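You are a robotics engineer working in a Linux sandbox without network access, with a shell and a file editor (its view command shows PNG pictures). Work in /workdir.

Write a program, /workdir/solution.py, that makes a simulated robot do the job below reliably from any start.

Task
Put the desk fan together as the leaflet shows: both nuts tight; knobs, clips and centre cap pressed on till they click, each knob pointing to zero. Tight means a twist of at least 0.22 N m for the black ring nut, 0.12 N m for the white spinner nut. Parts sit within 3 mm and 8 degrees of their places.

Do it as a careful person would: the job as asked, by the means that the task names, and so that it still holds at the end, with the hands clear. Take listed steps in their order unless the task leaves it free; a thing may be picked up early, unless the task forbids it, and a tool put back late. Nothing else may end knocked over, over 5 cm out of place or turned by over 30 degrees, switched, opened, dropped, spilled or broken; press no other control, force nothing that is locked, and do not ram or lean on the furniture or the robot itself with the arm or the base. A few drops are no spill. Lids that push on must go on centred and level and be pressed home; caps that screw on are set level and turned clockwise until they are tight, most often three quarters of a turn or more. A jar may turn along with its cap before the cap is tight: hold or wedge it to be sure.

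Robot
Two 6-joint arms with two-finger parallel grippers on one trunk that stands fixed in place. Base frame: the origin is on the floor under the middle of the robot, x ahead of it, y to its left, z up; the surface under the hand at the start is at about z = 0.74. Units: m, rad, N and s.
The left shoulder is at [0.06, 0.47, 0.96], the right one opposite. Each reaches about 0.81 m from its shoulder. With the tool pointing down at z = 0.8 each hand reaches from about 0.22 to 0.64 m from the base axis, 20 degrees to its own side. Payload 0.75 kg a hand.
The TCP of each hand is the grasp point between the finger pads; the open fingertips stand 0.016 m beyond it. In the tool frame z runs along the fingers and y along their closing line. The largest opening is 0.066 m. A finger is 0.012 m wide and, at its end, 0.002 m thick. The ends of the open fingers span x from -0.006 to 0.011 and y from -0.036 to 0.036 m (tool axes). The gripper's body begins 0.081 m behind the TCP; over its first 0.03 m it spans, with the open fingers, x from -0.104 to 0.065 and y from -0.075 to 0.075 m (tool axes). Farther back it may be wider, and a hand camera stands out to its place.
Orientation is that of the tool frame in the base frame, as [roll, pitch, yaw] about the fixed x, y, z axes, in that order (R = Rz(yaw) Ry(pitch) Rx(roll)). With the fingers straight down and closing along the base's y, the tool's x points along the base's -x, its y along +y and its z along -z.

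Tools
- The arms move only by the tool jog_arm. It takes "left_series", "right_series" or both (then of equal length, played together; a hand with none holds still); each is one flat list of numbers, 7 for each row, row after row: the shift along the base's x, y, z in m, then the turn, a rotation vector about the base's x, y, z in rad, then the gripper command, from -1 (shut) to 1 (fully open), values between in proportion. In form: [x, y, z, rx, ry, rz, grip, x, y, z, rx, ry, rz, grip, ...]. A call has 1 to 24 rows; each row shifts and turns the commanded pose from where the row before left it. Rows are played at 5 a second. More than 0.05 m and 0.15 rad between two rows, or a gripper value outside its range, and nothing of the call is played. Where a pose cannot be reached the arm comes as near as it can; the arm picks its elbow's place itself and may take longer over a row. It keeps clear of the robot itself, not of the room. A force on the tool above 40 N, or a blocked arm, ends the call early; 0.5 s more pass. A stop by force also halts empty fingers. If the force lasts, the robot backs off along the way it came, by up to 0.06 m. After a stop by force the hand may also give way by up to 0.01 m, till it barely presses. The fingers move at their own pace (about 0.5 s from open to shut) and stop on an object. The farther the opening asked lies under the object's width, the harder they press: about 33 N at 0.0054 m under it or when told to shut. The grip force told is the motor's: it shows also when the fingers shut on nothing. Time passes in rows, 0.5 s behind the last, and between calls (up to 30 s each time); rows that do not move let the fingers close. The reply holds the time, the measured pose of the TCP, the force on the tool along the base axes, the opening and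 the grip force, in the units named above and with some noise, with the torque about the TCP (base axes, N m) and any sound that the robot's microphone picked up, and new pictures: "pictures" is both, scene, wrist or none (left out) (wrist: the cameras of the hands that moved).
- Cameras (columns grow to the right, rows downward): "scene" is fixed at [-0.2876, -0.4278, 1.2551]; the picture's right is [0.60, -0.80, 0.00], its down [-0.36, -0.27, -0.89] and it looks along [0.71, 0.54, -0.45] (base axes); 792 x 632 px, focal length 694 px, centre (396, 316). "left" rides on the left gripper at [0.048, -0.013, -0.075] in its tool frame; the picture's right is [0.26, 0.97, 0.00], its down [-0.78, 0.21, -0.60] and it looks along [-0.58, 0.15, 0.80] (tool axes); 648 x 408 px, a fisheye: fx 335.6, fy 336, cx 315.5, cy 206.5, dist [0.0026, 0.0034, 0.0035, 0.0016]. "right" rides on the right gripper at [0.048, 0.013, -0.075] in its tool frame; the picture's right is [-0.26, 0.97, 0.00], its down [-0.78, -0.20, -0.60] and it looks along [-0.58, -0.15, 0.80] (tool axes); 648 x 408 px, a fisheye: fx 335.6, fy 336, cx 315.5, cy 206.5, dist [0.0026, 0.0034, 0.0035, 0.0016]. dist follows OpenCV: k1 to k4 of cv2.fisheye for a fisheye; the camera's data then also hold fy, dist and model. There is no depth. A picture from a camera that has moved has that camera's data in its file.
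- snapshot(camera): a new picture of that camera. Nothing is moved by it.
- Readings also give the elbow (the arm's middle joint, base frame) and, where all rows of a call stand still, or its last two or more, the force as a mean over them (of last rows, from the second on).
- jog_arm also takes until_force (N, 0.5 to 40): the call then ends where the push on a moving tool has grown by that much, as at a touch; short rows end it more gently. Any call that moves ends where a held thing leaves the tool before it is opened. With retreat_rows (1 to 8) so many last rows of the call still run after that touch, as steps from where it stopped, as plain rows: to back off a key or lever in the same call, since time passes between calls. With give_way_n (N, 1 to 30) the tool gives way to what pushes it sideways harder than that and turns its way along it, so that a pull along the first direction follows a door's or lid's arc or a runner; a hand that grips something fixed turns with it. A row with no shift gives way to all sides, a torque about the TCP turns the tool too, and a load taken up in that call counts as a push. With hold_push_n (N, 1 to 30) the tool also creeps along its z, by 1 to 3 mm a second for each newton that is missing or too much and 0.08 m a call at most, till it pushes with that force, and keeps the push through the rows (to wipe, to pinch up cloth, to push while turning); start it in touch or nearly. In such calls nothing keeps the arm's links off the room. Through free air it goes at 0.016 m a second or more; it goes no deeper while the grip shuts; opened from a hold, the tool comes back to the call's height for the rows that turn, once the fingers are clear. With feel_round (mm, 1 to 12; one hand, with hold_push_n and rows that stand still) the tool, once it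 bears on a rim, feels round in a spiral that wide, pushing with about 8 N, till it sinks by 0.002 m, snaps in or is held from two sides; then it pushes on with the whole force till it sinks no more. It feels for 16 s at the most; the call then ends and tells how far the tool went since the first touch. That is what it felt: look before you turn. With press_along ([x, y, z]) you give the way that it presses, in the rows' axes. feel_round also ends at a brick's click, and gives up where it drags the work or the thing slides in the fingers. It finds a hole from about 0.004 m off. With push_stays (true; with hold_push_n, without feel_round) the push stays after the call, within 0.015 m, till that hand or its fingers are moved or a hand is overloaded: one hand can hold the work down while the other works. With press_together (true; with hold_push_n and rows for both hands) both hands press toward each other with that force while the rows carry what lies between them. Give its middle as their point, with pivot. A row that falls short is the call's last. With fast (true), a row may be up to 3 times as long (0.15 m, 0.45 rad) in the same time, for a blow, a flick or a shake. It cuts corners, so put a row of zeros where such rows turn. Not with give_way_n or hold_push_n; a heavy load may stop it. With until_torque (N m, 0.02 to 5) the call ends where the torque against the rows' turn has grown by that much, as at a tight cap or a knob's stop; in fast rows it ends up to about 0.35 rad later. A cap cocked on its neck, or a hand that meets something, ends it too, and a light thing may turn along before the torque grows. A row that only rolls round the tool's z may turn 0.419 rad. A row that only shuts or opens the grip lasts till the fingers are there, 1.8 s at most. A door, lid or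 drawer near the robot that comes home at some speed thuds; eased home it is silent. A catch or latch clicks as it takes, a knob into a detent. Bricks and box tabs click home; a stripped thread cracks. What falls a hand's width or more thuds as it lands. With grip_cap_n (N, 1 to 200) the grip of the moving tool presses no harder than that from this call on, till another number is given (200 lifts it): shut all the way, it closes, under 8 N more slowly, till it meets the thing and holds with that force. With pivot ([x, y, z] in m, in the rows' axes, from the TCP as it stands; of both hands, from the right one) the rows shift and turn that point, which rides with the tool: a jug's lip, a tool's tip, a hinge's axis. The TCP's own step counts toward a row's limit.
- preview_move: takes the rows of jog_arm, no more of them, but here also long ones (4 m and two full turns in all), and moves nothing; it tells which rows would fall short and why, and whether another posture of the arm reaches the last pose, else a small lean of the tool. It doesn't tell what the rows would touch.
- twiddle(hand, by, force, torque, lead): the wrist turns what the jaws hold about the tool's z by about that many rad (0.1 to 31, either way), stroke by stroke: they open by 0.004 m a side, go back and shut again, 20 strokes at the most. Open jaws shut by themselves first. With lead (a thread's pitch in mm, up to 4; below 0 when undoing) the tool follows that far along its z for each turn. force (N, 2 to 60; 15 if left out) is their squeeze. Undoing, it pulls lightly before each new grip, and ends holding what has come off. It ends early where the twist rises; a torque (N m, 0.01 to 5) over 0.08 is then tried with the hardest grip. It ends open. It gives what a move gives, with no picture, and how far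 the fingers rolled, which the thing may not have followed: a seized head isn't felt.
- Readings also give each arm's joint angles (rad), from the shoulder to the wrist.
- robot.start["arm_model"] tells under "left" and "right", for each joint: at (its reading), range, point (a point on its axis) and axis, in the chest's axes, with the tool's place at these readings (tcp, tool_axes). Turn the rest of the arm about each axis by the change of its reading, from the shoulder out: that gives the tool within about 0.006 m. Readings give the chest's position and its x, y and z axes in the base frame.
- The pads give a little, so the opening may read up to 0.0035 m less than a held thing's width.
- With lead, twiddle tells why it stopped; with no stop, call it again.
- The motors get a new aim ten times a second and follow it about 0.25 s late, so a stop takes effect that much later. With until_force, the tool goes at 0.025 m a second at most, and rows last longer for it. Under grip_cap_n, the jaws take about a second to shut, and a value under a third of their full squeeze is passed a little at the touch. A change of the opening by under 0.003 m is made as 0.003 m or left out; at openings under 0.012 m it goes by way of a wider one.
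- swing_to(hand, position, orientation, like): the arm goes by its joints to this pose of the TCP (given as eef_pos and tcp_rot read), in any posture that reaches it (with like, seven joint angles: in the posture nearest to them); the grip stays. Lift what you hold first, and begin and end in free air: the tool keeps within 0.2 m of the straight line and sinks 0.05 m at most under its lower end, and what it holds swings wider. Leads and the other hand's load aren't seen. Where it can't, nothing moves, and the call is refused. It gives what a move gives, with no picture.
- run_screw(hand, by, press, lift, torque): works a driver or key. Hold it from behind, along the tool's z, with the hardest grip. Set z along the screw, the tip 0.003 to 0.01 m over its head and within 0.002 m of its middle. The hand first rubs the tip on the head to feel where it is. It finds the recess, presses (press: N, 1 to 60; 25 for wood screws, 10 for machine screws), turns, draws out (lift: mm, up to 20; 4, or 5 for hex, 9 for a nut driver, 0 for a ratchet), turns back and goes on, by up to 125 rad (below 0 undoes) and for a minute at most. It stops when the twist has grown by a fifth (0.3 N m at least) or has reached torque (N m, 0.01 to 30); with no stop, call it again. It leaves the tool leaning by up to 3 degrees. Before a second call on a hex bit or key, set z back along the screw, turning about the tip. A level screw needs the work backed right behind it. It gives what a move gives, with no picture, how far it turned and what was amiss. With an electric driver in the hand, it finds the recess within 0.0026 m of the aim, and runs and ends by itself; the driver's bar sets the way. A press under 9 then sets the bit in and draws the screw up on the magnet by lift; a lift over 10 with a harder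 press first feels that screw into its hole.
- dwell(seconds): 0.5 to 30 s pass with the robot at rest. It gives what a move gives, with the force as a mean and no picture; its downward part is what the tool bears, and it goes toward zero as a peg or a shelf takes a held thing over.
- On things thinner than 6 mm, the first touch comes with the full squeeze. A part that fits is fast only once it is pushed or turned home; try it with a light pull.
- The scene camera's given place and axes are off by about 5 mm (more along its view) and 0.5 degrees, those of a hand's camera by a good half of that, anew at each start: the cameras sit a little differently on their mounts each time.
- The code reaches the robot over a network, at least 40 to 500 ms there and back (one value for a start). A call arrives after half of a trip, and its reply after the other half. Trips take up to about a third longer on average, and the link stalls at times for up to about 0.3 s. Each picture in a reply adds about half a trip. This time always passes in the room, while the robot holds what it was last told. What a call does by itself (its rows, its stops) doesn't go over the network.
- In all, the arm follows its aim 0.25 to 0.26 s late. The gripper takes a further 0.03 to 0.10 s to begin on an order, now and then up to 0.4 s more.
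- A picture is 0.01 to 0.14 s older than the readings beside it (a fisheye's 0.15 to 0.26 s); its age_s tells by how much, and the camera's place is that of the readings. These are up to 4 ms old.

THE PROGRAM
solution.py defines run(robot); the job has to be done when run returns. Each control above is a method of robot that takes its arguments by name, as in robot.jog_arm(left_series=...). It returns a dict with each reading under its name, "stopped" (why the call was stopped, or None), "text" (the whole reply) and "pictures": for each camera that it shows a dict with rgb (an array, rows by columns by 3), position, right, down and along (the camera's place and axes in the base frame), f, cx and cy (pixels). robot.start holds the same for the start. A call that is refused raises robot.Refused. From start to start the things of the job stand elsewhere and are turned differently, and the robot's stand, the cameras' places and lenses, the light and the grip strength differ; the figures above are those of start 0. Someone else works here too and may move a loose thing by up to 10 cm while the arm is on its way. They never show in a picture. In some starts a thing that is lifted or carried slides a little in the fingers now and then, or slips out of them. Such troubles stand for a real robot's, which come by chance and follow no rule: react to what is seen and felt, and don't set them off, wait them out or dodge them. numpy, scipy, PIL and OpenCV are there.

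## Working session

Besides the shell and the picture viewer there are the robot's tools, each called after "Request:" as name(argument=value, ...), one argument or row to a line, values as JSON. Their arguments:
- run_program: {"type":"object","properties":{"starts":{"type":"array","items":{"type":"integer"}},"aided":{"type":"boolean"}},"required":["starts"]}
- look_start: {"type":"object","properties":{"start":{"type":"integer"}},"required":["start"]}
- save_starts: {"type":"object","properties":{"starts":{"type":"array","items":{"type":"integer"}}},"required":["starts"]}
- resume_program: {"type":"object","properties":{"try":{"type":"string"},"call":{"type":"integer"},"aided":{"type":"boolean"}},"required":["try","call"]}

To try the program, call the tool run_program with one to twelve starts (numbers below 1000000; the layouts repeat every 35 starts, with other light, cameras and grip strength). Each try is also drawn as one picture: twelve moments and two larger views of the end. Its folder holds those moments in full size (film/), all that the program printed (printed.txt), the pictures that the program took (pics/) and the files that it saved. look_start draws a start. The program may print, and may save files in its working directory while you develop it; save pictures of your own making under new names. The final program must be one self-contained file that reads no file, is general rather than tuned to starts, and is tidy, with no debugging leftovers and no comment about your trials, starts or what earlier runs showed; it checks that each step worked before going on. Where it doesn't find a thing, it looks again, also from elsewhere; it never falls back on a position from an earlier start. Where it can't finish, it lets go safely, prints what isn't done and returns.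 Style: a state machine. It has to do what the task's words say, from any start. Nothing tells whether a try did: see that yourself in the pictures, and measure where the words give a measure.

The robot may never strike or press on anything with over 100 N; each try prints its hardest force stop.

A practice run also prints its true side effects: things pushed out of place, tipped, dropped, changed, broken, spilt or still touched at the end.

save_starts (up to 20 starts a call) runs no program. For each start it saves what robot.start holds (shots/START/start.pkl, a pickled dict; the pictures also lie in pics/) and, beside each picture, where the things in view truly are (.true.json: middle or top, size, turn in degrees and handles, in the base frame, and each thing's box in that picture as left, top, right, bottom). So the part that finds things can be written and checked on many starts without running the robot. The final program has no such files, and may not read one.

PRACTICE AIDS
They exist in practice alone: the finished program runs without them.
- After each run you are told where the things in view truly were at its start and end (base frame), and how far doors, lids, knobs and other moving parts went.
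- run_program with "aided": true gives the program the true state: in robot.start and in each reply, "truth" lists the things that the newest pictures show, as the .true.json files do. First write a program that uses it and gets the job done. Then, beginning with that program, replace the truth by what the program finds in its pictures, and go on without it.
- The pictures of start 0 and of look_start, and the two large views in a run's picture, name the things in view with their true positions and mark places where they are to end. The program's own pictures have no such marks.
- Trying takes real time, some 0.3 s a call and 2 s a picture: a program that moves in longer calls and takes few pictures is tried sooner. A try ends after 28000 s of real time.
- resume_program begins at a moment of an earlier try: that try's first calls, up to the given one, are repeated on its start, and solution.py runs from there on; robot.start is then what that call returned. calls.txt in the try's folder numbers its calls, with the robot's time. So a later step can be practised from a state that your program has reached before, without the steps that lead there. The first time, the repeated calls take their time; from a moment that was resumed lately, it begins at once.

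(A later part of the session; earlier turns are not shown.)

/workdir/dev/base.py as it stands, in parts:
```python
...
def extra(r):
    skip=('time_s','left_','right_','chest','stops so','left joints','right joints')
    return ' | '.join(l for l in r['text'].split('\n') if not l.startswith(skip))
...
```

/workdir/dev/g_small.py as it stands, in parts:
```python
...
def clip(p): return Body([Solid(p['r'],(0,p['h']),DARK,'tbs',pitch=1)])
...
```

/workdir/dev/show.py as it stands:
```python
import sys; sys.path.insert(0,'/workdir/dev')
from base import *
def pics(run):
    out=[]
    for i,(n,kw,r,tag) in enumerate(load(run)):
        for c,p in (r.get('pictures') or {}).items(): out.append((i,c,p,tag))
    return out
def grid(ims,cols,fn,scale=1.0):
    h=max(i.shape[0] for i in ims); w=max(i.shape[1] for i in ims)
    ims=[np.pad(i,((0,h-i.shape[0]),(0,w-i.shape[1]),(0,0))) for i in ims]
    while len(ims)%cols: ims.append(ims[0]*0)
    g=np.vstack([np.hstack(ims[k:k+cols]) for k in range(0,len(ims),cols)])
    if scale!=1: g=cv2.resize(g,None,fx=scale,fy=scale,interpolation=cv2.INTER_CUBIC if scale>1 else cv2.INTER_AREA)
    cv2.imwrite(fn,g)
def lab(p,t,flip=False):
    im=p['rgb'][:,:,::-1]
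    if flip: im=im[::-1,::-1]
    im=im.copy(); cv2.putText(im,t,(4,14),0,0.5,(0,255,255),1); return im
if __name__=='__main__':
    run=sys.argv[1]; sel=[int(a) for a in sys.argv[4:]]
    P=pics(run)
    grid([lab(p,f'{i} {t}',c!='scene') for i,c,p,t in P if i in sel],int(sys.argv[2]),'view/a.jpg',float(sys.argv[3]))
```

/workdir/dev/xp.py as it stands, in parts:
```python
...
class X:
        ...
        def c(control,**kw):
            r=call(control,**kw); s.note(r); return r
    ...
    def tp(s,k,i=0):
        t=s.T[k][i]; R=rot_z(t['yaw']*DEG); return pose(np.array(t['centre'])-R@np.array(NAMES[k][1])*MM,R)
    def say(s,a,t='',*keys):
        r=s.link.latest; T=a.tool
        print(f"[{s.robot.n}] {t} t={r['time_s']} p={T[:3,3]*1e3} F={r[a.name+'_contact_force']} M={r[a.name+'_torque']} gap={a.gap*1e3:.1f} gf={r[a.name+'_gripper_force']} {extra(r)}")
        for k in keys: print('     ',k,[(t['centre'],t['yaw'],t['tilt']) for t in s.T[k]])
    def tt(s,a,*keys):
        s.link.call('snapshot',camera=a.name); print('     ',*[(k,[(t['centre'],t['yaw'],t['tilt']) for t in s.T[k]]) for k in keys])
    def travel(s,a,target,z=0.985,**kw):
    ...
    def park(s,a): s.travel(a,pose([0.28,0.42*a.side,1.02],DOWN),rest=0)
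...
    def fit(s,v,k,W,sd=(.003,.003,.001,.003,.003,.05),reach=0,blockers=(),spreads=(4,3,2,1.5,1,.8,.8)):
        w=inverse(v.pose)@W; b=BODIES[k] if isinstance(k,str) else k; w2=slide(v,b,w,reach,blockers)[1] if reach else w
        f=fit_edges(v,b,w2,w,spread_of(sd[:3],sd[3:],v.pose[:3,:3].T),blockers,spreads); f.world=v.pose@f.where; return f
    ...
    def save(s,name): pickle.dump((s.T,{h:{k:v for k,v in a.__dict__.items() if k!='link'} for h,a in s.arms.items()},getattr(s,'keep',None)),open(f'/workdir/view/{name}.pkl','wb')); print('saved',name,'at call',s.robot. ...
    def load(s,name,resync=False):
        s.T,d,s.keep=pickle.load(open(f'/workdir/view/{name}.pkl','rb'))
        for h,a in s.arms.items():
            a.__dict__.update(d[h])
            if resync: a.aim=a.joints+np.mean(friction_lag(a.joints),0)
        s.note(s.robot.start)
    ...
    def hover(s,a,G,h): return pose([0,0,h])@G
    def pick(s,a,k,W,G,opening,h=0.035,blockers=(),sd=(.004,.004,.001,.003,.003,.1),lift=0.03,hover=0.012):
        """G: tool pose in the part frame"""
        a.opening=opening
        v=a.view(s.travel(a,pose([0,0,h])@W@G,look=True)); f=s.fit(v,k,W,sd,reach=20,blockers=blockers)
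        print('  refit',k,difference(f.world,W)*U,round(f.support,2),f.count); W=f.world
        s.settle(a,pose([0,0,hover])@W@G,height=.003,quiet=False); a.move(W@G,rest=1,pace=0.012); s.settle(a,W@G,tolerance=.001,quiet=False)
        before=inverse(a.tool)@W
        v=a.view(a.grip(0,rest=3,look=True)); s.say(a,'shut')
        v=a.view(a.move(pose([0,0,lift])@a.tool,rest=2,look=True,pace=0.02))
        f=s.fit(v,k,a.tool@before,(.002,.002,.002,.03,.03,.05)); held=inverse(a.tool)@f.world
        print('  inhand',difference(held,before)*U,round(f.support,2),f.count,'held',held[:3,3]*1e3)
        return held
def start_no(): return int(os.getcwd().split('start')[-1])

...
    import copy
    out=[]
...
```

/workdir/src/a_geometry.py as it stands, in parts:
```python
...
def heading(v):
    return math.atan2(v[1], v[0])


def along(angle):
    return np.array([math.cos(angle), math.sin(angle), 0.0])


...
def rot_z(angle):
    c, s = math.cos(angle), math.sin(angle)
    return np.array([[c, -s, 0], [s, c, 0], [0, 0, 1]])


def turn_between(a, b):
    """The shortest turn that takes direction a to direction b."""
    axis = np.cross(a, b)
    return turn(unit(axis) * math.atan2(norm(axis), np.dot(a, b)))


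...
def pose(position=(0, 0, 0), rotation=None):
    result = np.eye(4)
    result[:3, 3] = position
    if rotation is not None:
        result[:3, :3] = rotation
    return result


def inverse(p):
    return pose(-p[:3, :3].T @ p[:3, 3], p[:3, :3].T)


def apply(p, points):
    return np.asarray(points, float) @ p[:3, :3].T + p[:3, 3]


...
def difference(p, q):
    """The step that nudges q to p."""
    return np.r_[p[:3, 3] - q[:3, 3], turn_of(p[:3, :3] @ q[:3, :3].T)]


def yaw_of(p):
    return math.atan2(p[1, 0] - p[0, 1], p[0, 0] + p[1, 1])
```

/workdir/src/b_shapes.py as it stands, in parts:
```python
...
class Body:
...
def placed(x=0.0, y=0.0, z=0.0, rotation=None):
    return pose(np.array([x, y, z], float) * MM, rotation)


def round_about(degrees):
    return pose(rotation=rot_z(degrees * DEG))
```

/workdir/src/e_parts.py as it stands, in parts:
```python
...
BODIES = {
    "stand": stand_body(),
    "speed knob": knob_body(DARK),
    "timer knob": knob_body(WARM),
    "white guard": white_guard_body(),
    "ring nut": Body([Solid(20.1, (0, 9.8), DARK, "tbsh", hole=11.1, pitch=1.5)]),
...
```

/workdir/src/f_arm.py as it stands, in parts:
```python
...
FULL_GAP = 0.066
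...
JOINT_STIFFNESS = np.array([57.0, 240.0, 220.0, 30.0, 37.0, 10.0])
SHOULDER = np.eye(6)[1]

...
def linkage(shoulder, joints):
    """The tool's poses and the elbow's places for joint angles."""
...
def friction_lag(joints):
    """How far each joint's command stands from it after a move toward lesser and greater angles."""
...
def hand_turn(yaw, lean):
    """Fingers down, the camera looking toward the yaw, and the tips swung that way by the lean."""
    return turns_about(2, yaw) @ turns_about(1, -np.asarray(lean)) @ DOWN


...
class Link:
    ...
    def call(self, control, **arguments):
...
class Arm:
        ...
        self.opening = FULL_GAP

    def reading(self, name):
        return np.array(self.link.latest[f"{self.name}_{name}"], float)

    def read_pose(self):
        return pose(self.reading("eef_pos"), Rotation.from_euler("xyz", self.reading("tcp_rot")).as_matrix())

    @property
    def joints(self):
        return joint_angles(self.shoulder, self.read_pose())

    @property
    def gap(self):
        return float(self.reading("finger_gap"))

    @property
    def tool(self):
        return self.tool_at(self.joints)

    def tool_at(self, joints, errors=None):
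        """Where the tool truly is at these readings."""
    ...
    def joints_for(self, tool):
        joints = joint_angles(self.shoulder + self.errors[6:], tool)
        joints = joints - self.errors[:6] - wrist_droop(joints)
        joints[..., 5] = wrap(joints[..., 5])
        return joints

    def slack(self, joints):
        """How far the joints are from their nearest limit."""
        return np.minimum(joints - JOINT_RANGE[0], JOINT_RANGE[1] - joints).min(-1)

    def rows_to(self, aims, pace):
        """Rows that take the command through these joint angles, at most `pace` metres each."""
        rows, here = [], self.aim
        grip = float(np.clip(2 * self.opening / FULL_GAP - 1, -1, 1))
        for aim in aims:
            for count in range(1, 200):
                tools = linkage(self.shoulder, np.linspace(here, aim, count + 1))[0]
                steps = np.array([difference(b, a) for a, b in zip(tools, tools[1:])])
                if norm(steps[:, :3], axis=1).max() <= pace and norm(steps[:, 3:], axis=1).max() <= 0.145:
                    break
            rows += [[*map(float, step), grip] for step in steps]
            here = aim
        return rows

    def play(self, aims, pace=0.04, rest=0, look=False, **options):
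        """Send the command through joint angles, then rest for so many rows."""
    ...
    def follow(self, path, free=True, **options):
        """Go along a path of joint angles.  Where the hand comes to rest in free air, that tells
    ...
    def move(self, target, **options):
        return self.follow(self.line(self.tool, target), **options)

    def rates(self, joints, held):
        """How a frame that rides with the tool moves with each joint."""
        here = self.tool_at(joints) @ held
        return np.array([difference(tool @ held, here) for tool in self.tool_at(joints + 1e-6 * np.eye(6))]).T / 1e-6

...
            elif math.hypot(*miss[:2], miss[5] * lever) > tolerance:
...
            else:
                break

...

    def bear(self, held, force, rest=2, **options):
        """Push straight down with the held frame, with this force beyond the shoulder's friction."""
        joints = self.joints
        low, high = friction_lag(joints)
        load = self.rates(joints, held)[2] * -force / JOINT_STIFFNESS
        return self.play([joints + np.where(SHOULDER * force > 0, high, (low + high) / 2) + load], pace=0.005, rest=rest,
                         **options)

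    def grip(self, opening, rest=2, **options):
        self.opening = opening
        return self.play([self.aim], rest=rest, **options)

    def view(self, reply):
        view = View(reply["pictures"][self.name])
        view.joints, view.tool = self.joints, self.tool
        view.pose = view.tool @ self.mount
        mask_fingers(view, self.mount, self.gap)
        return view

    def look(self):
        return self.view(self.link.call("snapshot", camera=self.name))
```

```bash
cd /workdir; head -c 1800 runs/016_start24/printed.txt
```

```text
   poised dS [-0.47  0.23  0.02 -0.25  0.16 -0.14] 0.69 knob-seat [ 0.55  0.1  12.22  0.07  0.09 -0.16] 0.78 [([0.295, -0.013, 0.79], 1)]
(0, 0) 6 0 dt 6.8 [-0.2   0.22 -7.91  1.04  0.2  -0.21] [-1.52, -3.34, 8.43] the right tool went since the first touch: [-0.0006, 0.0, -0.008] | stopped in row 2 (right hand): it sank and bears again, or is 
   in dS [ 0.19 -0.15 -0.26 -0.02 -0.08 -0.01] 0.7 knob-seat [-0.61  0.4   0.35  0.73  2.36 -0.25] 0.87 [([0.294, -0.013, 0.778], 2)]
   open dS [ 0.16 -0.23 -0.25  0.07 -0.01 -0.15] 0.65 knob-seat [-0.12 -0.37  0.84 -0.4  -0.09 -0.7 ] 0.81 [([0.294, -0.013, 0.778], 0)]
   poised dS [-0.08  0.23  0.12 -0.07 -0.08 -0.05] 0.73 knob-seat [ 0.84  0.06  9.5   0.96  0.32 -1.81] 0.78 [([0.295, -0.014, 0.786], 1)]
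(1.5, 0) 6 1 dt 4.6 [ 1.1  -0.57 -6.36  0.84 -2.14 -0.57] [2.3, 7.57, 7.0] the right tool went since the first touch: [-0.0011, -0.0022, -0.0081] | stopped in row 2 (right hand): it sank and bears again, o
   in dS [-0.1  -0.77  0.09  0.05  0.03  0.46] 0.7 knob-seat [-0.13  0.1   0.96 -1.71  2.31 -1.06] 0.79 [([0.294, -0.014, 0.779], 4)]
   open dS [-0.25 -0.8  -0.25 -0.09  0.12  0.49] 0.72 knob-seat [ 0.03 -0.15  0.54 -0.   -0.24  0.27] 0.82 [([0.294, -0.014, 0.778], 0)]
   poised dS [ 0.17 -0.1   0.17  0.04 -0.09  0.06] 0.72 knob-seat [-0.05  0.16  9.78 -0.42 -0.29 -0.39] 0.82 [([0.294, -0.014, 0.788], 0)]
(0, 1.5) 6 0 dt 6.1 [-0.12  0.73 -7.04 -0.17 -0.29 -0.33] [-2.03, -5.56, 8.39] the right tool went since the first touch: [-0.0002, 0.0, -0.0076] | stopped in row 2 (right hand): it sank and bears again, or is
   in dS [-0.2   0.38  0.03  0.17  0.06 -0.2 ] 0.68 knob-seat [-0.34  0.07  0.99 -1.4   3.13  0.24] 0.82 [([0.294, -0.014, 0.779], 4)]
   open dS [-0.32 -0.44 -0.29  0.02  0.13 -0.2 ] 0.71 knob-seat [-0.13 -0.1   0.8  
```

```bash
cd /workdir; python - <<'E'
s=open('src/f_arm.py').read()
a=s.index('    def lowered(self'); b=s.index('    def bear(self')
s=s[:a]+'''    def settle(self, target, held=np.eye(4), tolerance=0.5 * MM, height=1.2 * MM, lever=0.02):
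        """Bring a frame that rides with the tool onto the target.  The wrist does the fine part,
        which leaves the friction of the big joints undisturbed."""
        for _ in range(7):
            miss = difference(target, self.tool @ held)
            if norm(miss[:2]) > 3.5 * MM or abs(miss[2]) > height or norm(miss[3:]) > 1.5 * DEG:
                self.move(target @ inverse(held), rest=1, pace=0.012)
            elif math.hypot(*miss[:2], miss[5] * lever) > tolerance:
                step = np.linalg.solve(self.rates(self.joints, held)[[0, 1, 5], 3:], miss[[0, 1, 5]])
                self.follow([self.joints + np.r_[0, 0, 0, step]], rest=1)
            else:
                break

    def relax(self, **options):
        """Take the command back to where the hand is, so that it presses on nothing."""
        return self.play([self.joints + np.mean(friction_lag(self.joints), 0)], pace=0.01, **options)

'''+s[b:]
open('src/f_arm.py','w').write(s)
s=open('dev/xp.py').read()
a=s.index('    def settle(s,a'); b=s.index('    def fit(s,v')
s=s[:a]+'''    def settle(s,a,target,held=np.eye(4),quiet=True,**kw):
        n=s.robot.n; a.settle(target,held,**kw)
        if not quiet: print('   settle',s.robot.n-n,difference(target,a.tool@held)*U)
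    def both(s,a,k,held,S,stack,seat,t='',sd=(.0015,.0015,.0015,.04,.04,.04),v=None,reach=0):
        v=v or a.look(); kf=s.fit(v,k,a.tool@held,sd,blockers=[(stack,inverse(v.pose)@S)])
        f=s.fit(v,stack,S,(.003,.003,.002,.01,.01,.03),blockers=[(BODIES[k],kf.where)],reach=reach)
        print('  ',t,'dS',difference(f.world,S)*U,round(f.support,2),f.count,'part-seat',difference(kf.world,f.world@seat)*U,round(kf.support,2),kf.count,[(t['centre'],t['yaw'],t['tilt']) for t in s.T[k]][:1])
        return f.world,inverse(a.tool)@kf.world
'''+s[b:]
s=s.replace("s.settle(a,W@G,n=2,quiet=False)","s.settle(a,W@G,tolerance=.001,quiet=False)").replace("s.settle(a,pose([0,0,0.012])@W@G,quiet=False)","s.settle(a,pose([0,0,hover])@W@G,height=.003,quiet=False)").replace("lift=0.03):","lift=0.03,hover=0.012):")
s+='''
def moved(body,at):
    import copy
    out=[]
    for so in body.solids:
        so=copy.copy(so)
        if isinstance(so,Wire): so.rows=(apply(at,so.rows[0]),so.rows[1]@at[:3,:3].T,so.rows[2]@at[:3,:3].T,*so.rows[3:])
        else: so.at=at@so.at; so.to_local=inverse(so.at)
        out.append(so)
    return Body(out)
def top_grip(z,yaw,lean=0,x=0,y=0): return pose([x,y,z],hand_turn(yaw,lean))@pose([-.0025,0,-.016])
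'''
open('dev/xp.py','w').write(s)
E
tail -1 runs/014_start24/calls.txt
cat > solution.py <<'E'
import sys; sys.path.insert(0,'/workdir/dev')
from xp import *
def run(robot):
    x=X(robot); x.load('k1',True); x.arms['right'].opening=FULL_GAP; x.park(x.arms['right']); a=x.arms['left']; x.link.call('snapshot',camera='scene')
    S=x.tp('stand'); S[2,3]=0.748; W=x.tp('white guard'); W[2,3]=0.748; C=[]
    for ang in np.arange(4)*90*DEG:
        for side in(1,-1):
            G=top_grip(0.0363-0.008,ang+side*90*DEG,0,*(along(ang)[:2]*0.0742))
            for k in range(4):
                seat=placed(0,0,87.8)@round_about(90*k)
                C.append((min(a.slack(a.joints_for(P@G)) for P in(W,pose([0,0,.06])@W,S@seat,pose([0,0,.07])@S@seat)),side,ang/DEG,k,G,seat))
    C.sort(key=lambda c:-c[0]); print([c[:4] for c in C[:6]]); _,_,_,_,G,seat=C[0]
    held=x.pick(a,'white guard',W,G,0.02,h=0.04,hover=0.014); x.tt(a,'white guard')
    T=lambda h:pose([0,0,h])@S@seat
    v=a.view(x.travel(a,T(0.07)@inverse(held),z=0.97,look=True)); st=BODIES['stand']
    S,held=x.both(a,'white guard',held,S,st,seat,'high',v=v,reach=20,sd=(.001,.001,.001,.02,.02,.02))
    x.settle(a,T(0.062),held,height=.004,tolerance=.001); x.settle(a,T(0.024),held,height=.003,tolerance=.001,quiet=False)
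    S,held=x.both(a,'white guard',held,S,st,seat,'mid',sd=(.001,.001,.001,.02,.02,.02))
    x.settle(a,T(0.008),held,height=.0015,tolerance=.0004,quiet=False)
    S,held=x.both(a,'white guard',held,S,st,seat,'low',sd=(.001,.001,.001,.02,.02,.02))
    x.settle(a,T(0.008),held,height=.0015,tolerance=.0004,quiet=False)
    x.keep=(S,held,seat); x.save('w1')
    a.move(T(0.0)@inverse(held),free=False,rest=2,pace=0.002); x.say(a,'down'); print(difference(a.tool@held,T(0))*U)
    S,held=x.both(a,'white guard',held,S,st,seat,'down',sd=(.001,.001,.001,.02,.02,.02))
    a.grip(0.016,look=True); x.say(a,'open','white guard'); a.move(pose([0,0,0.03])@a.tool,rest=2,look=True); x.say(a,'up','white guard','stand'); x.save('w2')
E
```

```text
129 270.7 s jog_arm
```

Request:
resume_program(
  try="runs/014_start24",
  call=101,
  aided=true,
)

```text
start 24: the program ran to its end; ended at 297 s after 47 calls; force stops 0; side effects: none; picture: runs/017_start24/film.png
truly, at the start (base frame, m): desk fan stand middle [0.477, 0.057, 0.82], turned -90.0 degrees; small white guard middle [0.554, 0.227, 0.772], turned 176.0 degrees; hub spacer middle [0.297, 0.185, 0.752], turned -97.0 degrees; small orange propeller middle [0.341, 0.354, 0.758], turned 61.0 degrees; small teal guard middle [0.478, -0.245, 0.77], turned -6.0 degrees; black speed knob middle [0.59, -0.01, 0.756], turned -152.0 degrees; red timer knob middle [0.332, -0.313, 0.756], turned -63.0 degrees; black ring nut middle [0.563, 0.362, 0.753], turned -2.0 degrees; white spinner nut middle [0.472, 0.455, 0.752], turned 17.0 degrees; rim clip middle [0.298, -0.093, 0.754], turned 169.0 degrees; rim clip middle [0.333, 0.179, 0.754], turned -149.0 degrees; rim clip middle [0.342, -0.105, 0.754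], turned -62.0 degrees; rim clip middle [0.298, -0.162, 0.754], turned -155.0 degrees; centre cap middle [0.329, -0.252, 0.755], turned 24.0 degrees; grey work board middle [0.444, 0.057, 0.744], turned -90.0 degrees
truly, at the end (base frame, m): desk fan stand middle [0.338, 0.017, 0.82], turned -89.0 degrees; small white guard middle [0.36, 0.017, 0.86], turned 91.0 degrees; hub spacer middle [0.297, 0.185, 0.752], turned -97.0 degrees; small orange propeller middle [0.341, 0.354, 0.758], turned 61.0 degrees; small teal guard middle [0.478, -0.245, 0.77], turned -6.0 degrees; black speed knob middle [0.59, -0.01, 0.756], turned -152.0 degrees; red timer knob middle [0.294, -0.015, 0.777], turned -87.0 degrees; black ring nut middle [0.563, 0.362, 0.753], turned -2.0 degrees; white spinner nut middle [0.472, 0.456, 0.752], turned 16.0 degrees; rim clip middle [0.298, -0.093, 0.754], turned 169.0 degrees; rim clip middle [0.333, 0.179, 0.754], turned -149.0 degrees; rim clip middle [0.342, -0.105, 0.754], turned -62.0 degrees; rim clip middle [0.298, -0.162, 0.754], turned -155.0 degrees; centre cap middle [0.329, -0.252, 0.755], turned 24.0 degrees; grey work board middle [0.444, 0.057, 0.744], turned -90.0 degrees; leaflet middle [0.786, -0.012, 0.873], turned -82.0 degrees
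[(np.float64(0.48798505288062244), -1, np.float64(0.0), 2), (np.float64(0.4818906139065041), 1, np.float64(0.0), 2), (np.float64(0.4818906139065041), 1, np.float64(0.0), 3), (np.float64(0.33835992219020694), -1, np.float64(270.0), 3), (np.float64(0.24003738861321589), -1, np.float64(0.0), 3), (np.float64(0.24003738861321589), -1, np.float64(270.0), 0)]
  refit white guard [ 1.52  0.27 -0.25  0.02  0.03 -0.39] 0.9 262
   settle 5 [-0.26  0.38 -2.85  0.19 -0.15  0.24]
   settle 7 [-0.55  0.32  0.73 -0.04  0.02  0.24]
[18] shut t=251.7 p=[482.61 235.26 791.9 ] F=[-6.9, 2.8, 2.5] M=[-0.12, -0.3, 0.0] gap=3.4 gf=31.1 
  inhand [-1.01  1.49  4.79 -3.71  0.54 -1.15] 0.81 222 held [  0.94 -72.14  48.38]
      ('white guard', [([0.554, 0.228, 0.798], 178.0, 4)])
   high dS [ 0.48  0.99 -0.22  0.15  0.12 -0.61] 0.49 284 part-seat [-4.06  0.76 69.53 -0.15 -0.28  0.66] 0.8 224 [([0.355, 0.019, 0.929], 91.0, 1)]
   settle 4 [-0.33 -0.66  2.14 -0.18  0.11 -0.08]
   mid dS [-0.01  0.21 -0.29  0.02  0.01 -0.21] 0.56 283 part-seat [ 0.4   0.48 22.03  0.29 -0.21  0.35] 0.82 215 [([0.36, 0.018, 0.882], 91.0, 0)]
   settle 7 [ 0.93 -0.29  0.72 -0.01 -0.22  0.12]
   low dS [ 0.67 -0.15 -0.47  0.06 -0.27  0.7 ] 0.56 262 part-seat [-1.17  0.4   7.76 -0.25  0.44 -0.8 ] 0.81 199 [([0.359, 0.018, 0.867], 91.0, 0)]
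   settle 4 [-0.27 -0.11  0.26 -0.05  0.25  0.18]
saved w1 at call 43
[44] down t=293.1 p=[362.45  92.97 879.79] F=[0.6, 0.0, 3.2] M=[0.13, 0.19, -0.05] gap=3.4 gf=30.9 
[ 0.38 -0.26  0.78 -0.02 -0.13  0.01]
   down dS [-0.14  0.03  0.16 -0.07  0.04 -0.17] 0.56 248 part-seat [ 0.46 -0.58  0.96 -0.37 -0.07  0.07] 0.78 162 [([0.36, 0.017, 0.861], 91.0, 1)]
[46] open t=295.3 p=[360.92  91.82 878.83] F=[-1.6, 2.2, 2.4] M=[-0.02, 0.07, 0.03] gap=16.3 gf=0.0 
      white guard [([0.36, 0.017, 0.86], 91.0, 0)]
[47] up t=297.2 p=[360.74  88.31 910.28] F=[2.1, -1.1, -4.7] M=[-0.23, -0.12, 0.02] gap=16.3 gf=0.1 
      white guard [([0.36, 0.017, 0.86], 91.0, 0)]
      stand [([0.338, 0.017, 0.82], -89.0, 0)]
saved w2 at call 47
```

```bash
cd /workdir; python - <<'E'
import sys; sys.path.insert(0,'dev')
from show import *
P=pics('runs/017_start24'); print([(i,c) for i,c,p,t in P])
E
python dev/show.py runs/017_start24 2 1.0 5 18 21 47
```

```text
[(0, 'right'), (3, 'scene'), (4, 'left'), (18, 'left'), (19, 'left'), (20, 'left'), (21, 'left'), (31, 'left'), (39, 'left'), (45, 'left'), (46, 'left'), (47, 'left')]
```

View /workdir/view/a.jpg

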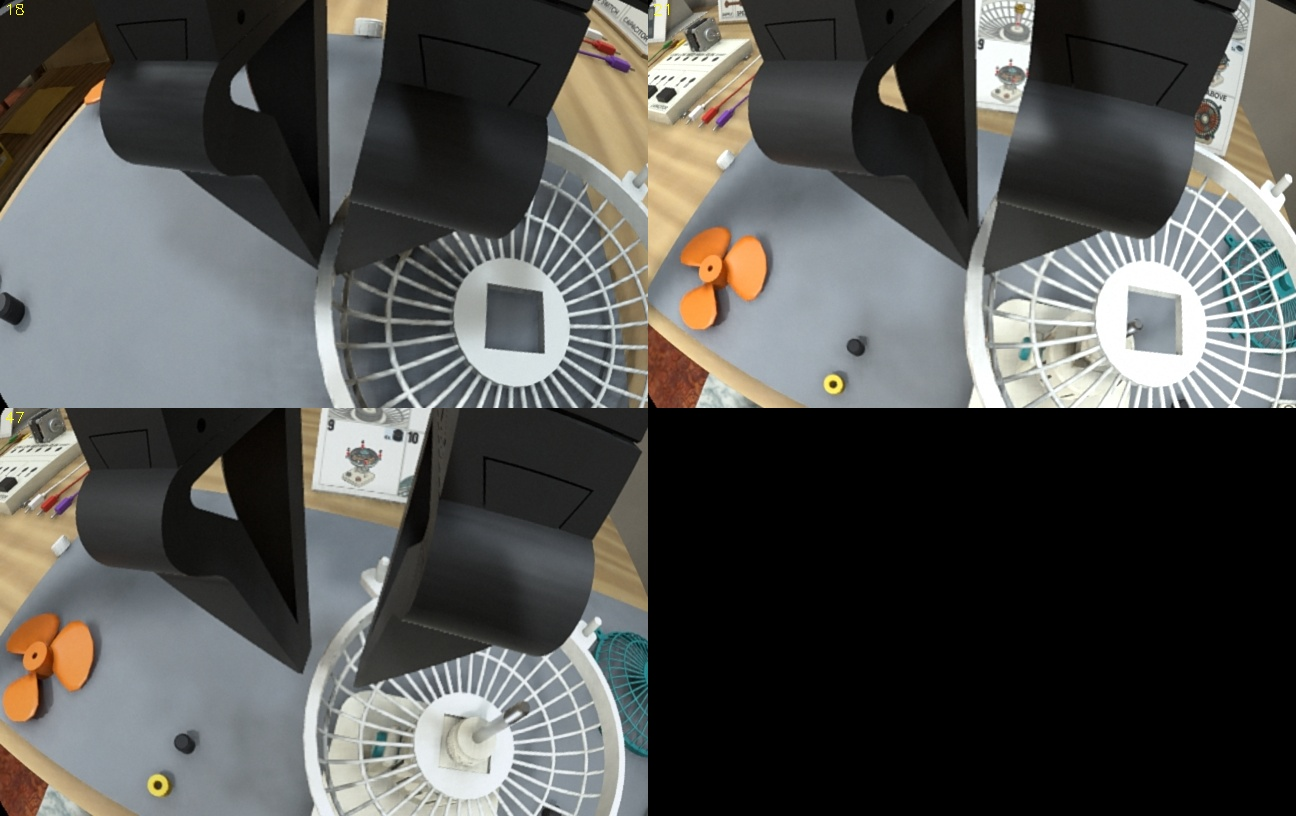

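```bash
cd /workdir; tail -1 runs/017_start24/calls.txt
cat > solution.py <<'E'
import sys; sys.path.insert(0,'/workdir/dev')
from xp import *
def run(robot):
    x=X(robot); x.load('w2'); a=x.arms['left']; S,_,seat=x.keep; st=BODIES['stand']+moved(BODIES['white guard'],seat); k='ring nut'
    W=x.tp(k); W[2,3]=0.748; W[:3,:3]=np.eye(3); S0=pose(S[:3,3]); az=heading(W[:3,3]-a.shoulder)
    G=top_grip(0.002,az)@pose([.0025,0,0])
    held=x.pick(a,k,W,G,0.056,sd=(.004,.004,.001,.003,.003,.001)); x.tt(a,k)
    seat=pose([0,0,.1064],rot_z(heading(S[:3,3]-a.shoulder)-az-yaw_of(S)))
    T=lambda h:pose([0,0,h])@S@seat
    v=a.view(x.travel(a,T(0.05)@inverse(held),z=0.97,look=True)); sd=(.001,.001,.001,.02,.02,.001)
    S,held=x.both(a,k,held,S,st,seat,'high',v=v,reach=10,sd=sd)
    x.settle(a,T(0.045),held,height=.004,tolerance=.001); x.settle(a,T(0.004),held,height=.002,tolerance=.001,quiet=False)
    S,held=x.both(a,k,held,S,st,seat,'low',sd=sd)
    x.settle(a,T(0.003),held,height=.0015,tolerance=.0005,quiet=False)
    x.keep=(S,held,seat); x.save('r1')
    a.play([a.aim],rest=1,hold_push_n=4,feel_round=3); x.say(a,'feel'); print(difference(a.tool@held,T(0))*U)
    S,held=x.both(a,k,held,S,st,seat,'in',sd=sd); x.save('r2')
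    for i in range(5):
        r=x.link.call('twiddle',hand='left',by=3.0,force=20,torque=0.3,lead=2.0); x.say(a,'twiddle'); print(difference(a.tool@held,T(0))*U); x.tt(a,k,'stand')
E
```

```text
148 297.2 s jog_arm
```

Request:
resume_program(
  try="runs/017_start24",
  call=148,
  aided=true,
)

```text
start 24: the program ran to its end; ended at 543 s after 44 calls; force stops 0; side effects: none; picture: runs/018_start24/film.png
truly, at the start (base frame, m): desk fan stand middle [0.477, 0.057, 0.82], turned -90.0 degrees; small white guard middle [0.554, 0.227, 0.772], turned 176.0 degrees; hub spacer middle [0.297, 0.185, 0.752], turned -97.0 degrees; small orange propeller middle [0.341, 0.354, 0.758], turned 61.0 degrees; small teal guard middle [0.478, -0.245, 0.77], turned -6.0 degrees; black speed knob middle [0.59, -0.01, 0.756], turned -152.0 degrees; red timer knob middle [0.332, -0.313, 0.756], turned -63.0 degrees; black ring nut middle [0.563, 0.362, 0.753], turned -2.0 degrees; white spinner nut middle [0.472, 0.455, 0.752], turned 17.0 degrees; rim clip middle [0.298, -0.093, 0.754], turned 169.0 degrees; rim clip middle [0.333, 0.179, 0.754], turned -149.0 degrees; rim clip middle [0.342, -0.105, 0.754], turned -62.0 degrees; rim clip middle [0.298, -0.162, 0.754], turned -155.0 degrees; centre cap middle [0.329, -0.252, 0.755], turned 24.0 degrees; grey work board middle [0.444, 0.057, 0.744], turned -90.0 degrees
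truly, at the end (base frame, m): desk fan stand middle [0.339, 0.019, 0.82], turned -89.0 degrees; small white guard middle [0.361, 0.02, 0.86], turned 91.0 degrees; small orange propeller middle [0.341, 0.354, 0.758], turned 61.0 degrees; small teal guard middle [0.478, -0.245, 0.77], turned -6.0 degrees; black speed knob middle [0.59, -0.01, 0.756], turned -152.0 degrees; red timer knob middle [0.296, -0.014, 0.777], turned -86.0 degrees; black ring nut middle [0.361, 0.02, 0.85], turned -123.0 degrees; white spinner nut middle [0.472, 0.456, 0.752], turned 16.0 degrees; rim clip middle [0.298, -0.094, 0.754], turned 169.0 degrees; rim clip middle [0.333, 0.179, 0.754], turned -149.0 degrees; rim clip middle [0.342, -0.105, 0.754], turned -62.0 degrees; rim clip middle [0.298, -0.163, 0.754], turned -155.0 degrees; centre cap middle [0.329, -0.252, 0.755], turned 24.0 degrees; grey work board middle [0.444, 0.057, 0.744], turned -90.0 degrees; leaflet middle [0.786, -0.012, 0.873], turned -82.0 degrees
2] 0.8 105 held [-0.69  0.07 18.64]
      ('ring nut', [([0.564, 0.365, 0.786], -2.0, 0)])
   high dS [-1.76 -0.23  0.56  0.3   0.4   0.13] 0.65 530 part-seat [-2.37  1.03 43.74 -0.58 -0.46 -0.41] 0.81 104 [([0.358, 0.019, 0.904], -46.0, 2)]
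   settle 5 [-0.75  0.24 -0.6   0.18  0.16 -0.06]
   low dS [ 0.49 -0.61  0.18 -0.32 -0.14 -0.07] 0.59 465 part-seat [ 0.53 -0.27  4.37  0.73 -0.53  0.13] 0.78 98 [([0.361, 0.017, 0.865], -45.0, 3)]
   settle 7 [-0.21 -1.35  0.85 -0.16  0.29 -0.17]
saved r1 at call 32
[33] feel t=365.5 p=[359.96  17.08 864.01] F=[0.5, -1.8, 0.4] M=[-0.04, 0.03, -0.01] gap=37.6 gf=31.2 the left tool went since the first touch: [-0.0018, 0.0006, -0.0061] | stopped in row 2 (left hand): it sank and bears again, or is held from two sides; the commanded pose is now the measured one
[ 0.35 -0.94 -8.94 -1.7  -1.91 -0.03]
   in dS [-0.19  0.02 -0.09 -0.08 -0.19 -0.61] 0.61 460 part-seat [ 0.68 -0.55 -8.13 -1.83 -1.61  0.59] 0.84 97 [([0.36, 0.017, 0.852], -42.0, 0)]
saved r2 at call 34
[35] twiddle t=382.5 p=[359.6   19.07 862.91] F=[-1.8, 2.1, 0.4] M=[-0.12, -0.04, 0.03] gap=57.8 gf=0.1 fingers rolled: 3.002 | strokes: 3
[  0.12   1.14  -9.22  -2.87  -1.18 -50.98]
      ('ring nut', [([0.36, 0.017, 0.851], 147.0, 0)]) ('stand', [([0.338, 0.017, 0.82], -89.0, 0)])
[37] twiddle t=407.8 p=[359.81  19.87 859.89] F=[0.6, -0.2, 0.8] M=[0.1, 0.12, 0.04] gap=58.1 gf=0.1 fingers rolled: 3.002 | strokes: 4
[  -0.1     2.06  -12.24   -3.5    -0.01 -116.83]
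      ('ring nut', [([0.361, 0.019, 0.851], -25.0, 0)]) ('stand', [([0.339, 0.019, 0.82], -89.0, 0)])
[39] twiddle t=447.6 p=[358.96  21.25 860.92] F=[4.3, -5.4, 0.9] M=[0.23, 0.15, 0.05] gap=38.8 gf=17.8 fingers rolled: 2.164 | strokes: 5 | stopped: the arm has no room for the strokes
[  -1.09    3.86  -11.22   -3.57    1.72 -159.59]
      ('ring nut', [([0.361, 0.019, 0.851], -149.0, 0)]) ('stand', [([0.339, 0.019, 0.82], -89.0, 0)])
[41] twiddle t=509.9 p=[357.52  19.6  863.29] F=[-0.4, 2.0, 2.2] M=[0.19, 0.03, -0.04] gap=65.7 gf=0.0 fingers rolled: 2.985 | strokes: 3
[  -2.35    2.12   -8.85   -2.85    1.09 -147.29]
      ('ring nut', [([0.361, 0.02, 0.85], 45.0, 0)]) ('stand', [([0.339, 0.019, 0.82], -88.0, 0)])
[43] twiddle t=542.9 p=[361.02  20.14 860.04] F=[2.0, -3.4, 0.3] M=[0.15, 0.16, -0.01] gap=59.3 gf=0.1 fingers rolled: 3.002 | strokes: 4
[   1.13    2.69  -12.1    -2.86    1.23 -136.91]
      ('ring nut', [([0.361, 0.02, 0.85], -123.0, 0)]) ('stand', [([0.339, 0.019, 0.82], -89.0, 0)])
```

```bash
cd /workdir; grep -n twiddle runs/018_start24/calls.txt | head -2; python dev/show.py runs/018_start24 2 1.2 34 44
cat > solution.py <<'E'
import sys; sys.path.insert(0,'/workdir/dev')
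from xp import *
def run(robot):
    x=X(robot); x.load('r2'); a=x.arms['left']; S,held,seat=x.keep; k='ring nut'
    def roll(by,step=0.4,**kw):
        n=math.ceil(abs(by)/step); z=linkage(a.shoulder,a.aim)[0][:3,2]; g=float(2*a.opening/FULL_GAP-1)
        r=x.link.call('jog_arm',left_series=[0,0,0,*map(float,z*by/n),g]*n+[0,0,0,0,0,0,g],**kw)
        a.aim=a.joints if r['stopped'] else a.aim+np.eye(6)[5]*by
        return r
    C=S[:3,3]+[0,0,0.099+0.018]
    for i in range(8):
        a.grip(0.052,rest=1); a.relax(); roll(-2.7-a.joints[5]); 
        T=pose(C,turn_between(a.tool[:3,2],-UP)@a.tool[:3,:3]); x.settle(a,T,tolerance=.001,height=.0015)
        a.grip(0,rest=2); q=a.joints[5]; t0=x.link.latest['time_s']
        r=roll(5.3,until_torque=0.1); x.say(a,f'stroke {a.joints[5]-q:.2f}'); x.tt(a,k,'stand'); C[2]=x.T[k][0]['centre'][2]-0.005+0.0185
        if r['stopped']: break
    x.save('r3')
    for i in range(14):
        r=roll(0.03); r=a.play([a.aim],rest=3); print(i,'twist',a.joints[5].round(3),'e',((a.aim-a.joints)[5]*1e3).round(),r['left_torque'],extra(r)); x.tt(a,k,'stand')
E
```

```text
183:183 382.5 s twiddle
185:185 407.8 s twiddle
```

Request:
resume_program(
  try="runs/018_start24",
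  call=182,
  aided=true,
)

```text
start 24: the program ran to its end; ended at 559 s after 117 calls; force stops 0; side effects: df ring is still touched; picture: runs/019_start24/film.png
truly, at the start (base frame, m): desk fan stand middle [0.477, 0.057, 0.82], turned -90.0 degrees; small white guard middle [0.554, 0.227, 0.772], turned 176.0 degrees; hub spacer middle [0.297, 0.185, 0.752], turned -97.0 degrees; small orange propeller middle [0.341, 0.354, 0.758], turned 61.0 degrees; small teal guard middle [0.478, -0.245, 0.77], turned -6.0 degrees; black speed knob middle [0.59, -0.01, 0.756], turned -152.0 degrees; red timer knob middle [0.332, -0.313, 0.756], turned -63.0 degrees; black ring nut middle [0.563, 0.362, 0.753], turned -2.0 degrees; white spinner nut middle [0.472, 0.455, 0.752], turned 17.0 degrees; rim clip middle [0.298, -0.093, 0.754], turned 169.0 degrees; rim clip middle [0.333, 0.179, 0.754], turned -149.0 degrees; rim clip middle [0.342, -0.105, 0.754], turned -62.0 degrees; rim clip middle [0.298, -0.162, 0.754], turned -155.0 degrees; centre cap middle [0.329, -0.252, 0.755], turned 24.0 degrees; grey work board middle [0.444, 0.057, 0.744], turned -90.0 degrees
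truly, at the end (base frame, m): desk fan stand middle [0.372, 0.04, 0.82], turned 146.0 degrees; small white guard middle [0.36, 0.022, 0.86], turned -33.0 degrees; hub spacer middle [0.297, 0.184, 0.752], turned -97.0 degrees; small orange propeller middle [0.341, 0.354, 0.758], turned 61.0 degrees; small teal guard middle [0.478, -0.245, 0.77], turned -6.0 degrees; black speed knob middle [0.59, -0.01, 0.756], turned -152.0 degrees; red timer knob middle [0.371, 0.095, 0.777], turned 148.0 degrees; black ring nut middle [0.36, 0.022, 0.846], turned 129.0 degrees; white spinner nut middle [0.472, 0.456, 0.752], turned 16.0 degrees; rim clip middle [0.298, -0.094, 0.754], turned 169.0 degrees; rim clip middle [0.333, 0.179, 0.754], turned -149.0 degrees; rim clip middle [0.342, -0.105, 0.754], turned -62.0 degrees; rim clip middle [0.298, -0.163, 0.754], turned -155.0 degrees; centre cap middle [0.329, -0.252, 0.755], turned 24.0 degrees; grey work board middle [0.444, 0.057, 0.744], turned -90.0 degrees; leaflet middle [0.786, -0.012, 0.873], turned -82.0 degrees
59.54] F=[0.5, -1.7, 0.0] M=[0.01, 0.21, 0.04] gap=38.0 gf=31.1 
      ('ring nut', [([0.359, 0.016, 0.847], 22.0, 0)]) ('stand', [([0.354, 0.037, 0.82], -166.0, 0)])
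[74] stroke 4.09 t=513.4 p=[357.74  20.09 860.57] F=[0.3, 0.5, -0.3] M=[-0.04, -0.24, -0.15] gap=37.6 gf=30.5 stopped in row 12 (left hand): the torque grew by the amount asked; the commanded pose is now the measured one
      ('ring nut', [([0.359, 0.02, 0.848], 149.0, 1)]) ('stand', [([0.368, 0.04, 0.821], 156.0, 1)])
saved r3 at call 75
0 twist 1.402 e 30.0 [-0.09, -0.18, 0.08] 
      ('ring nut', [([0.358, 0.02, 0.846], 148.0, 0)]) ('stand', [([0.367, 0.04, 0.82], 155.0, 0)])
1 twist 1.412 e 51.0 [0.39, 0.1, 0.24] 
      ('ring nut', [([0.358, 0.02, 0.846], 148.0, 0)]) ('stand', [([0.367, 0.04, 0.82], 155.0, 0)])
2 twist 1.434 e 59.0 [0.25, 0.08, 0.24] 
      ('ring nut', [([0.358, 0.02, 0.846], 147.0, 0)]) ('stand', [([0.367, 0.04, 0.82], 155.0, 0)])
3 twist 1.462 e 60.0 [0.42, 0.13, 0.31] 
      ('ring nut', [([0.358, 0.02, 0.846], 145.0, 0)]) ('stand', [([0.367, 0.04, 0.82], 155.0, 0)])
4 twist 1.486 e 66.0 [0.5, 0.13, 0.31] 
      ('ring nut', [([0.358, 0.02, 0.846], 144.0, 0)]) ('stand', [([0.367, 0.04, 0.82], 155.0, 0)])
5 twist 1.515 e 68.0 [0.39, 0.1, 0.39] 
      ('ring nut', [([0.358, 0.02, 0.846], 142.0, 0)]) ('stand', [([0.367, 0.04, 0.82], 155.0, 0)])
6 twist 1.541 e 71.0 [0.4, 0.06, 0.41] 
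      ('ring nut', [([0.358, 0.02, 0.846], 141.0, 0)]) ('stand', [([0.367, 0.04, 0.82], 155.0, 0)])
7 twist 1.572 e 70.0 [0.07, -0.1, 0.49] 
      ('ring nut', [([0.358, 0.02, 0.846], 139.0, 0)]) ('stand', [([0.367, 0.04, 0.82], 155.0, 0)])
8 twist 1.622 e 50.0 [-0.01, -0.19, 0.32] 
      ('ring nut', [([0.359, 0.021, 0.846], 137.0, 0)]) ('stand', [([0.369, 0.041, 0.82], 153.0, 0)])
9 twist 1.63 e 72.0 [0.25, -0.02, 0.48] 
      ('ring nut', [([0.359, 0.021, 0.846], 136.0, 0)]) ('stand', [([0.369, 0.041, 0.82], 152.0, 0)])
10 twist 1.67 e 62.0 [-0.03, -0.13, 0.37] 
      ('ring nut', [([0.359, 0.021, 0.846], 134.0, 0)]) ('stand', [([0.37, 0.041, 0.82], 151.0, 0)])
11 twist 1.711 e 51.0 [-0.17, -0.11, 0.25] 
      ('ring nut', [([0.359, 0.022, 0.846], 132.0, 0)]) ('stand', [([0.371, 0.041, 0.82], 149.0, 0)])
12 twist 1.745 e 48.0 [-0.06, 0.08, 0.24] 
      ('ring nut', [([0.36, 0.022, 0.846], 130.0, 0)]) ('stand', [([0.372, 0.041, 0.82], 147.0, 0)])
13 twist 1.775 e 48.0 [0.04, -0.13, 0.29] 
      ('ring nut', [([0.36, 0.022, 0.846], 129.0, 0)]) ('stand', [([0.372, 0.04, 0.82], 146.0, 0)])
```

View /workdir/view/a.jpg

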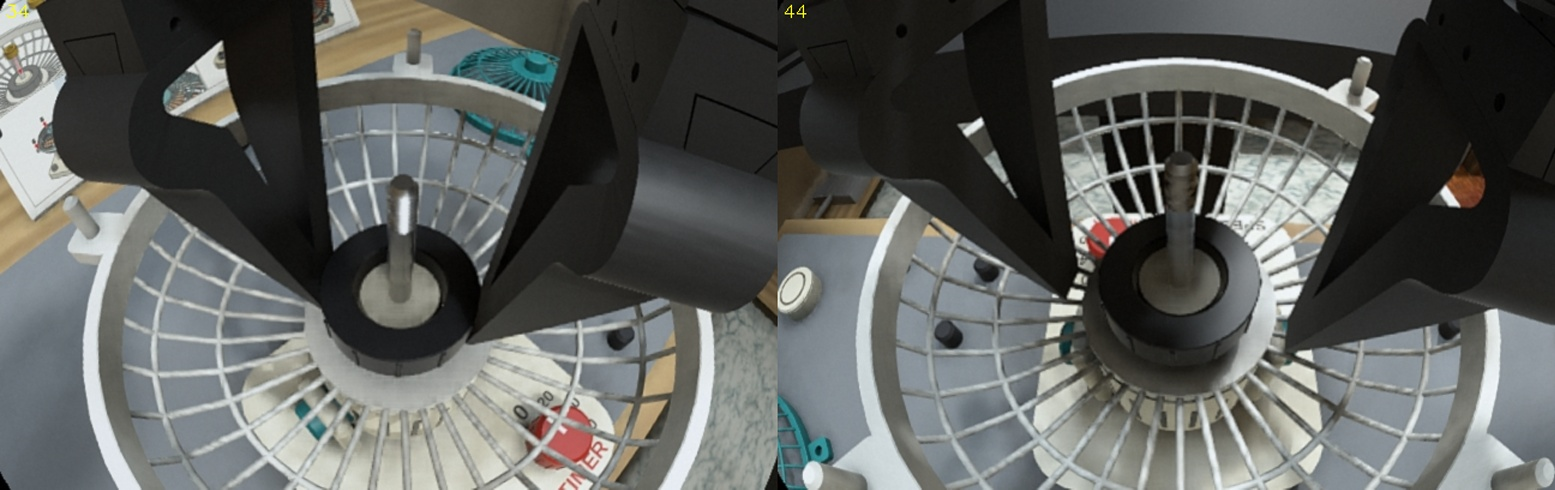

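```bash
cd /workdir; head -c 1500 runs/019_start24/printed.txt
```

```text
[12] stroke 5.29 t=387.7 p=[359.93  20.03 864.27] F=[-4.7, 8.3, -3.0] M=[-0.37, -0.06, 0.08] gap=38.0 gf=30.6 
      ('ring nut', [([0.36, 0.02, 0.852], 16.0, 0)]) ('stand', [([0.338, 0.019, 0.821], -89.0, 0)])
[19] stroke 5.29 t=402.3 p=[365.08  18.81 865.52] F=[-5.3, 7.9, 0.1] M=[-0.14, -0.16, 0.08] gap=37.6 gf=30.3 
      ('ring nut', [([0.364, 0.019, 0.851], 75.0, 1)]) ('stand', [([0.342, 0.019, 0.821], -90.0, 1)])
[27] stroke 5.29 t=420.5 p=[364.34  21.49 863.63] F=[8.2, -9.5, 0.2] M=[-0.01, 0.2, 0.03] gap=38.0 gf=30.7 
      ('ring nut', [([0.364, 0.022, 0.85], 134.0, 0)]) ('stand', [([0.342, 0.021, 0.82], -89.0, 0)])
[38] stroke 5.29 t=442.2 p=[369.3   20.53 862.28] F=[-1.0, 4.4, 1.0] M=[-0.53, -0.03, 0.07] gap=38.0 gf=30.8 
      ('ring nut', [([0.367, 0.022, 0.849], -167.0, 0)]) ('stand', [([0.345, 0.023, 0.82], -93.0, 0)])
[50] stroke 5.29 t=465.1 p=[357.45  16.89 862.8 ] F=[9.1, -13.1, 0.5] M=[0.42, 0.03, 0.02] gap=38.0 gf=30.6 
      ('ring nut', [([0.355, 0.018, 0.848], -109.0, 0)]) ('stand', [([0.351, 0.04, 0.82], -169.0, 0)])
[58] stroke 5.29 t=482.0 p=[358.19  14.21 861.58] F=[4.9, -8.2, 3.8] M=[0.32, 0.07, 0.01] gap=38.0 gf=31.2 
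      ('ring nut', [([0.357, 0.015, 0.848], -48.0, 0)]) ('stand', [([0.351, 0.036, 0.82], -166.0, 0)])
[66] stroke 5.29 t=497.5 p=[356.37  17.22 859.54] F=[0.5, -1.7, 0.0] M=[0.01, 0.21, 0.04] gap=38.0 gf=31.1 
      ('ring nut', [([0.359, 0.016, 0.847], 22.0, 0)]) ('stand', [([0.354, 0.037, 0.82], -166.0, 0)])
[74] stroke 4.09 t=513
```

```bash
cd /workdir; python - <<'E'
s=open('src/f_arm.py').read()
s=s.replace('''    def grip(self, opening''','''    def roll(self, angle, rest=1, **options):
        """Turn the last joint alone."""
        count = math.ceil(abs(angle) / 0.4)
        step = linkage(self.shoulder, self.aim)[0][:3, 2] * angle / max(count, 1)
        rows = [[0, 0, 0, *step, self.grip_command]] * count + [[0] * 6 + [self.grip_command]] * rest
        reply = self.link.call("jog_arm", **{f"{self.name}_series": np.ravel(rows).tolist()}, **options)
        self.aim = self.joints if reply["stopped"] else self.aim + TWIST * angle
        return reply

    def grip(self, opening''')
s=s.replace("SHOULDER = np.eye(6)[1]","SHOULDER, TWIST = np.eye(6)[[1, 5]]")
s=s.replace('''        grip = float(np.clip(2 * self.opening / FULL_GAP - 1, -1, 1))
''','').replace("[*map(float, step), grip]","[*map(float, step), self.grip_command]")
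s=s.replace('''    @property
    def tool(self):''','''    @property
    def grip_command(self):
        return float(np.clip(2 * self.opening / FULL_GAP - 1, -1, 1))

    @property
    def tool(self):''')
open('src/f_arm.py','w').write(s)
s=open('dev/xp.py').read()
s=s.replace('''def start_no()''','''    def screw(s,a,k,S,st,z,grip_z,width,light,tight,way=1,n=12):
        """z: height of the nut's underside over the stand's origin"""
        for i in range(n):
            a.grip(width+0.012,rest=1,grip_cap_n=200); a.relax(); r=a.roll(-way*2.7-a.joints[5],rest=2,pictures='wrist'); v=a.view(r)
            f=s.fit(v,st,S,(.003,.003,.002,.01,.01,.05),blockers=[(BODIES[k],inverse(v.pose)@S@pose([0,0,z]))]); S=f.world
            g=s.fit(v,k,S@pose([0,0,z]),(.0004,.0004,.001,.003,.003,.001),blockers=[(st,f.where)]); d=inverse(S)@g.world; z=d[2,3]
            T=pose(g.world[:3,3]+S[:3,2]*(grip_z+.016),turn_between(a.tool[:3,2],-S[:3,2])@a.tool[:3,:3]); c=s.robot.n; a.settle(T,tolerance=.0006,height=.0012); c=s.robot.n-c
            e=difference(T,a.tool)*U; a.grip(0,rest=2,grip_cap_n=light); a.bear(np.eye(4),1.5,rest=0); q=a.joints[5]
            r=a.roll(way*5.3,until_torque=0.08); s.link.call('snapshot',camera=a.name)
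            print(f'stroke z={z*1e3:.1f} sup {f.support:.2f} {g.support:.2f} settle {c}',e[:5],f'by {a.joints[5]-q:.2f} t={r["time_s"]}',(a.tool-T)[:3,3]*1e3,r[a.name+'_torque'],r[a.name+'_gripper_force'],extra(r)[:40],*[(t['centre'],t['yaw']) for t in s.T[k]+s.T['stand']])
            if r['stopped']: break
            z-=0.0008
        a.grip(0,rest=2,grip_cap_n=200); a.bear(np.eye(4),6,rest=1)
        for i in range(20):
            m=way*a.reading('torque')[2]; s.link.call('snapshot',camera=a.name); print('  tighten',round(a.joints[5],3),m,extra(s.link.latest),*[(t['centre'],t['yaw']) for t in s.T[k]+s.T['stand']])
            if m>=tight: break
            a.roll(way*np.clip((tight+0.05-m)/7,0.01,0.05),rest=1)
        a.relax(); a.grip(width+0.012)
        return S
    def thread(s,a,k,held,S,st,entry,yaw,sd=(.001,.001,.001,.02,.02,.001),clear=0.156,name=None):
        seat=pose([0,0,entry],rot_z(yaw)); T=lambda h:pose([0,0,h])@S@seat; h=max(clear-entry,0.012)
        v=a.view(s.travel(a,T(h)@inverse(held),z=0.97,look=True)); S,held=s.both(a,k,held,S,st,seat,'high',v=v,reach=10,sd=sd)
        s.settle(a,T(0.004),held,height=.002,tolerance=.001,quiet=False); S,held=s.both(a,k,held,S,st,seat,'low',sd=sd)
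        s.settle(a,T(0.003),held,height=.0015,tolerance=.0005,quiet=False)
        if name: s.keep=(S,held,seat); s.save(name)
        a.play([a.aim],rest=1,hold_push_n=4,feel_round=3); s.say(a,'feel'); print(difference(a.tool@held,T(0))*U)
        return s.both(a,k,held,S,st,seat,'in',sd=sd)+(seat,)
def start_no()''')
open('dev/xp.py','w').write(s)
E
cat > solution.py <<'E'
import sys; sys.path.insert(0,'/workdir/dev')
from xp import *
def run(robot):
    x=X(robot); x.load('r2'); a=x.arms['left']; S,held,seat=x.keep
    st=BODIES['stand']+moved(BODIES['white guard'],placed(0,0,87.8))
    S=x.screw(a,'ring nut',S,st,0.0985,0.002,0.040,8,0.33); st=st+moved(BODIES['ring nut'],placed(0,0,93.1))
    a.move(pose([0,0,.07])@a.tool); x.keep=(S,None,None); x.save('r4')
    k='spacer'; W=pose([*x.tp(k)[:2,3],0.748]); az=heading(W[:3,3]-a.shoulder)+0.8
    held=x.pick(a,k,W,top_grip(0.0015,az),0.03,sd=(.004,.004,.001,.003,.003,.001)); x.tt(a,k)
    S,held,seat=x.thread(a,k,held,S,st,0.144,heading(S[:3,3]-a.shoulder)-az-yaw_of(S),name='s1')
    seat[2,3]=0.1064; a.move(S@seat@inverse(held),free=False,rest=2,pace=.005); x.say(a,'down'); print(difference(a.tool@held,S@seat)*U); x.tt(a,k,'stand')
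    a.relax(); a.grip(0.028); a.move(pose([0,0,.06])@a.tool,rest=1,look=True); x.say(a,'up',k,'stand'); x.keep=(S,None,None); x.save('s2')
E
```

```text
(no output)
```

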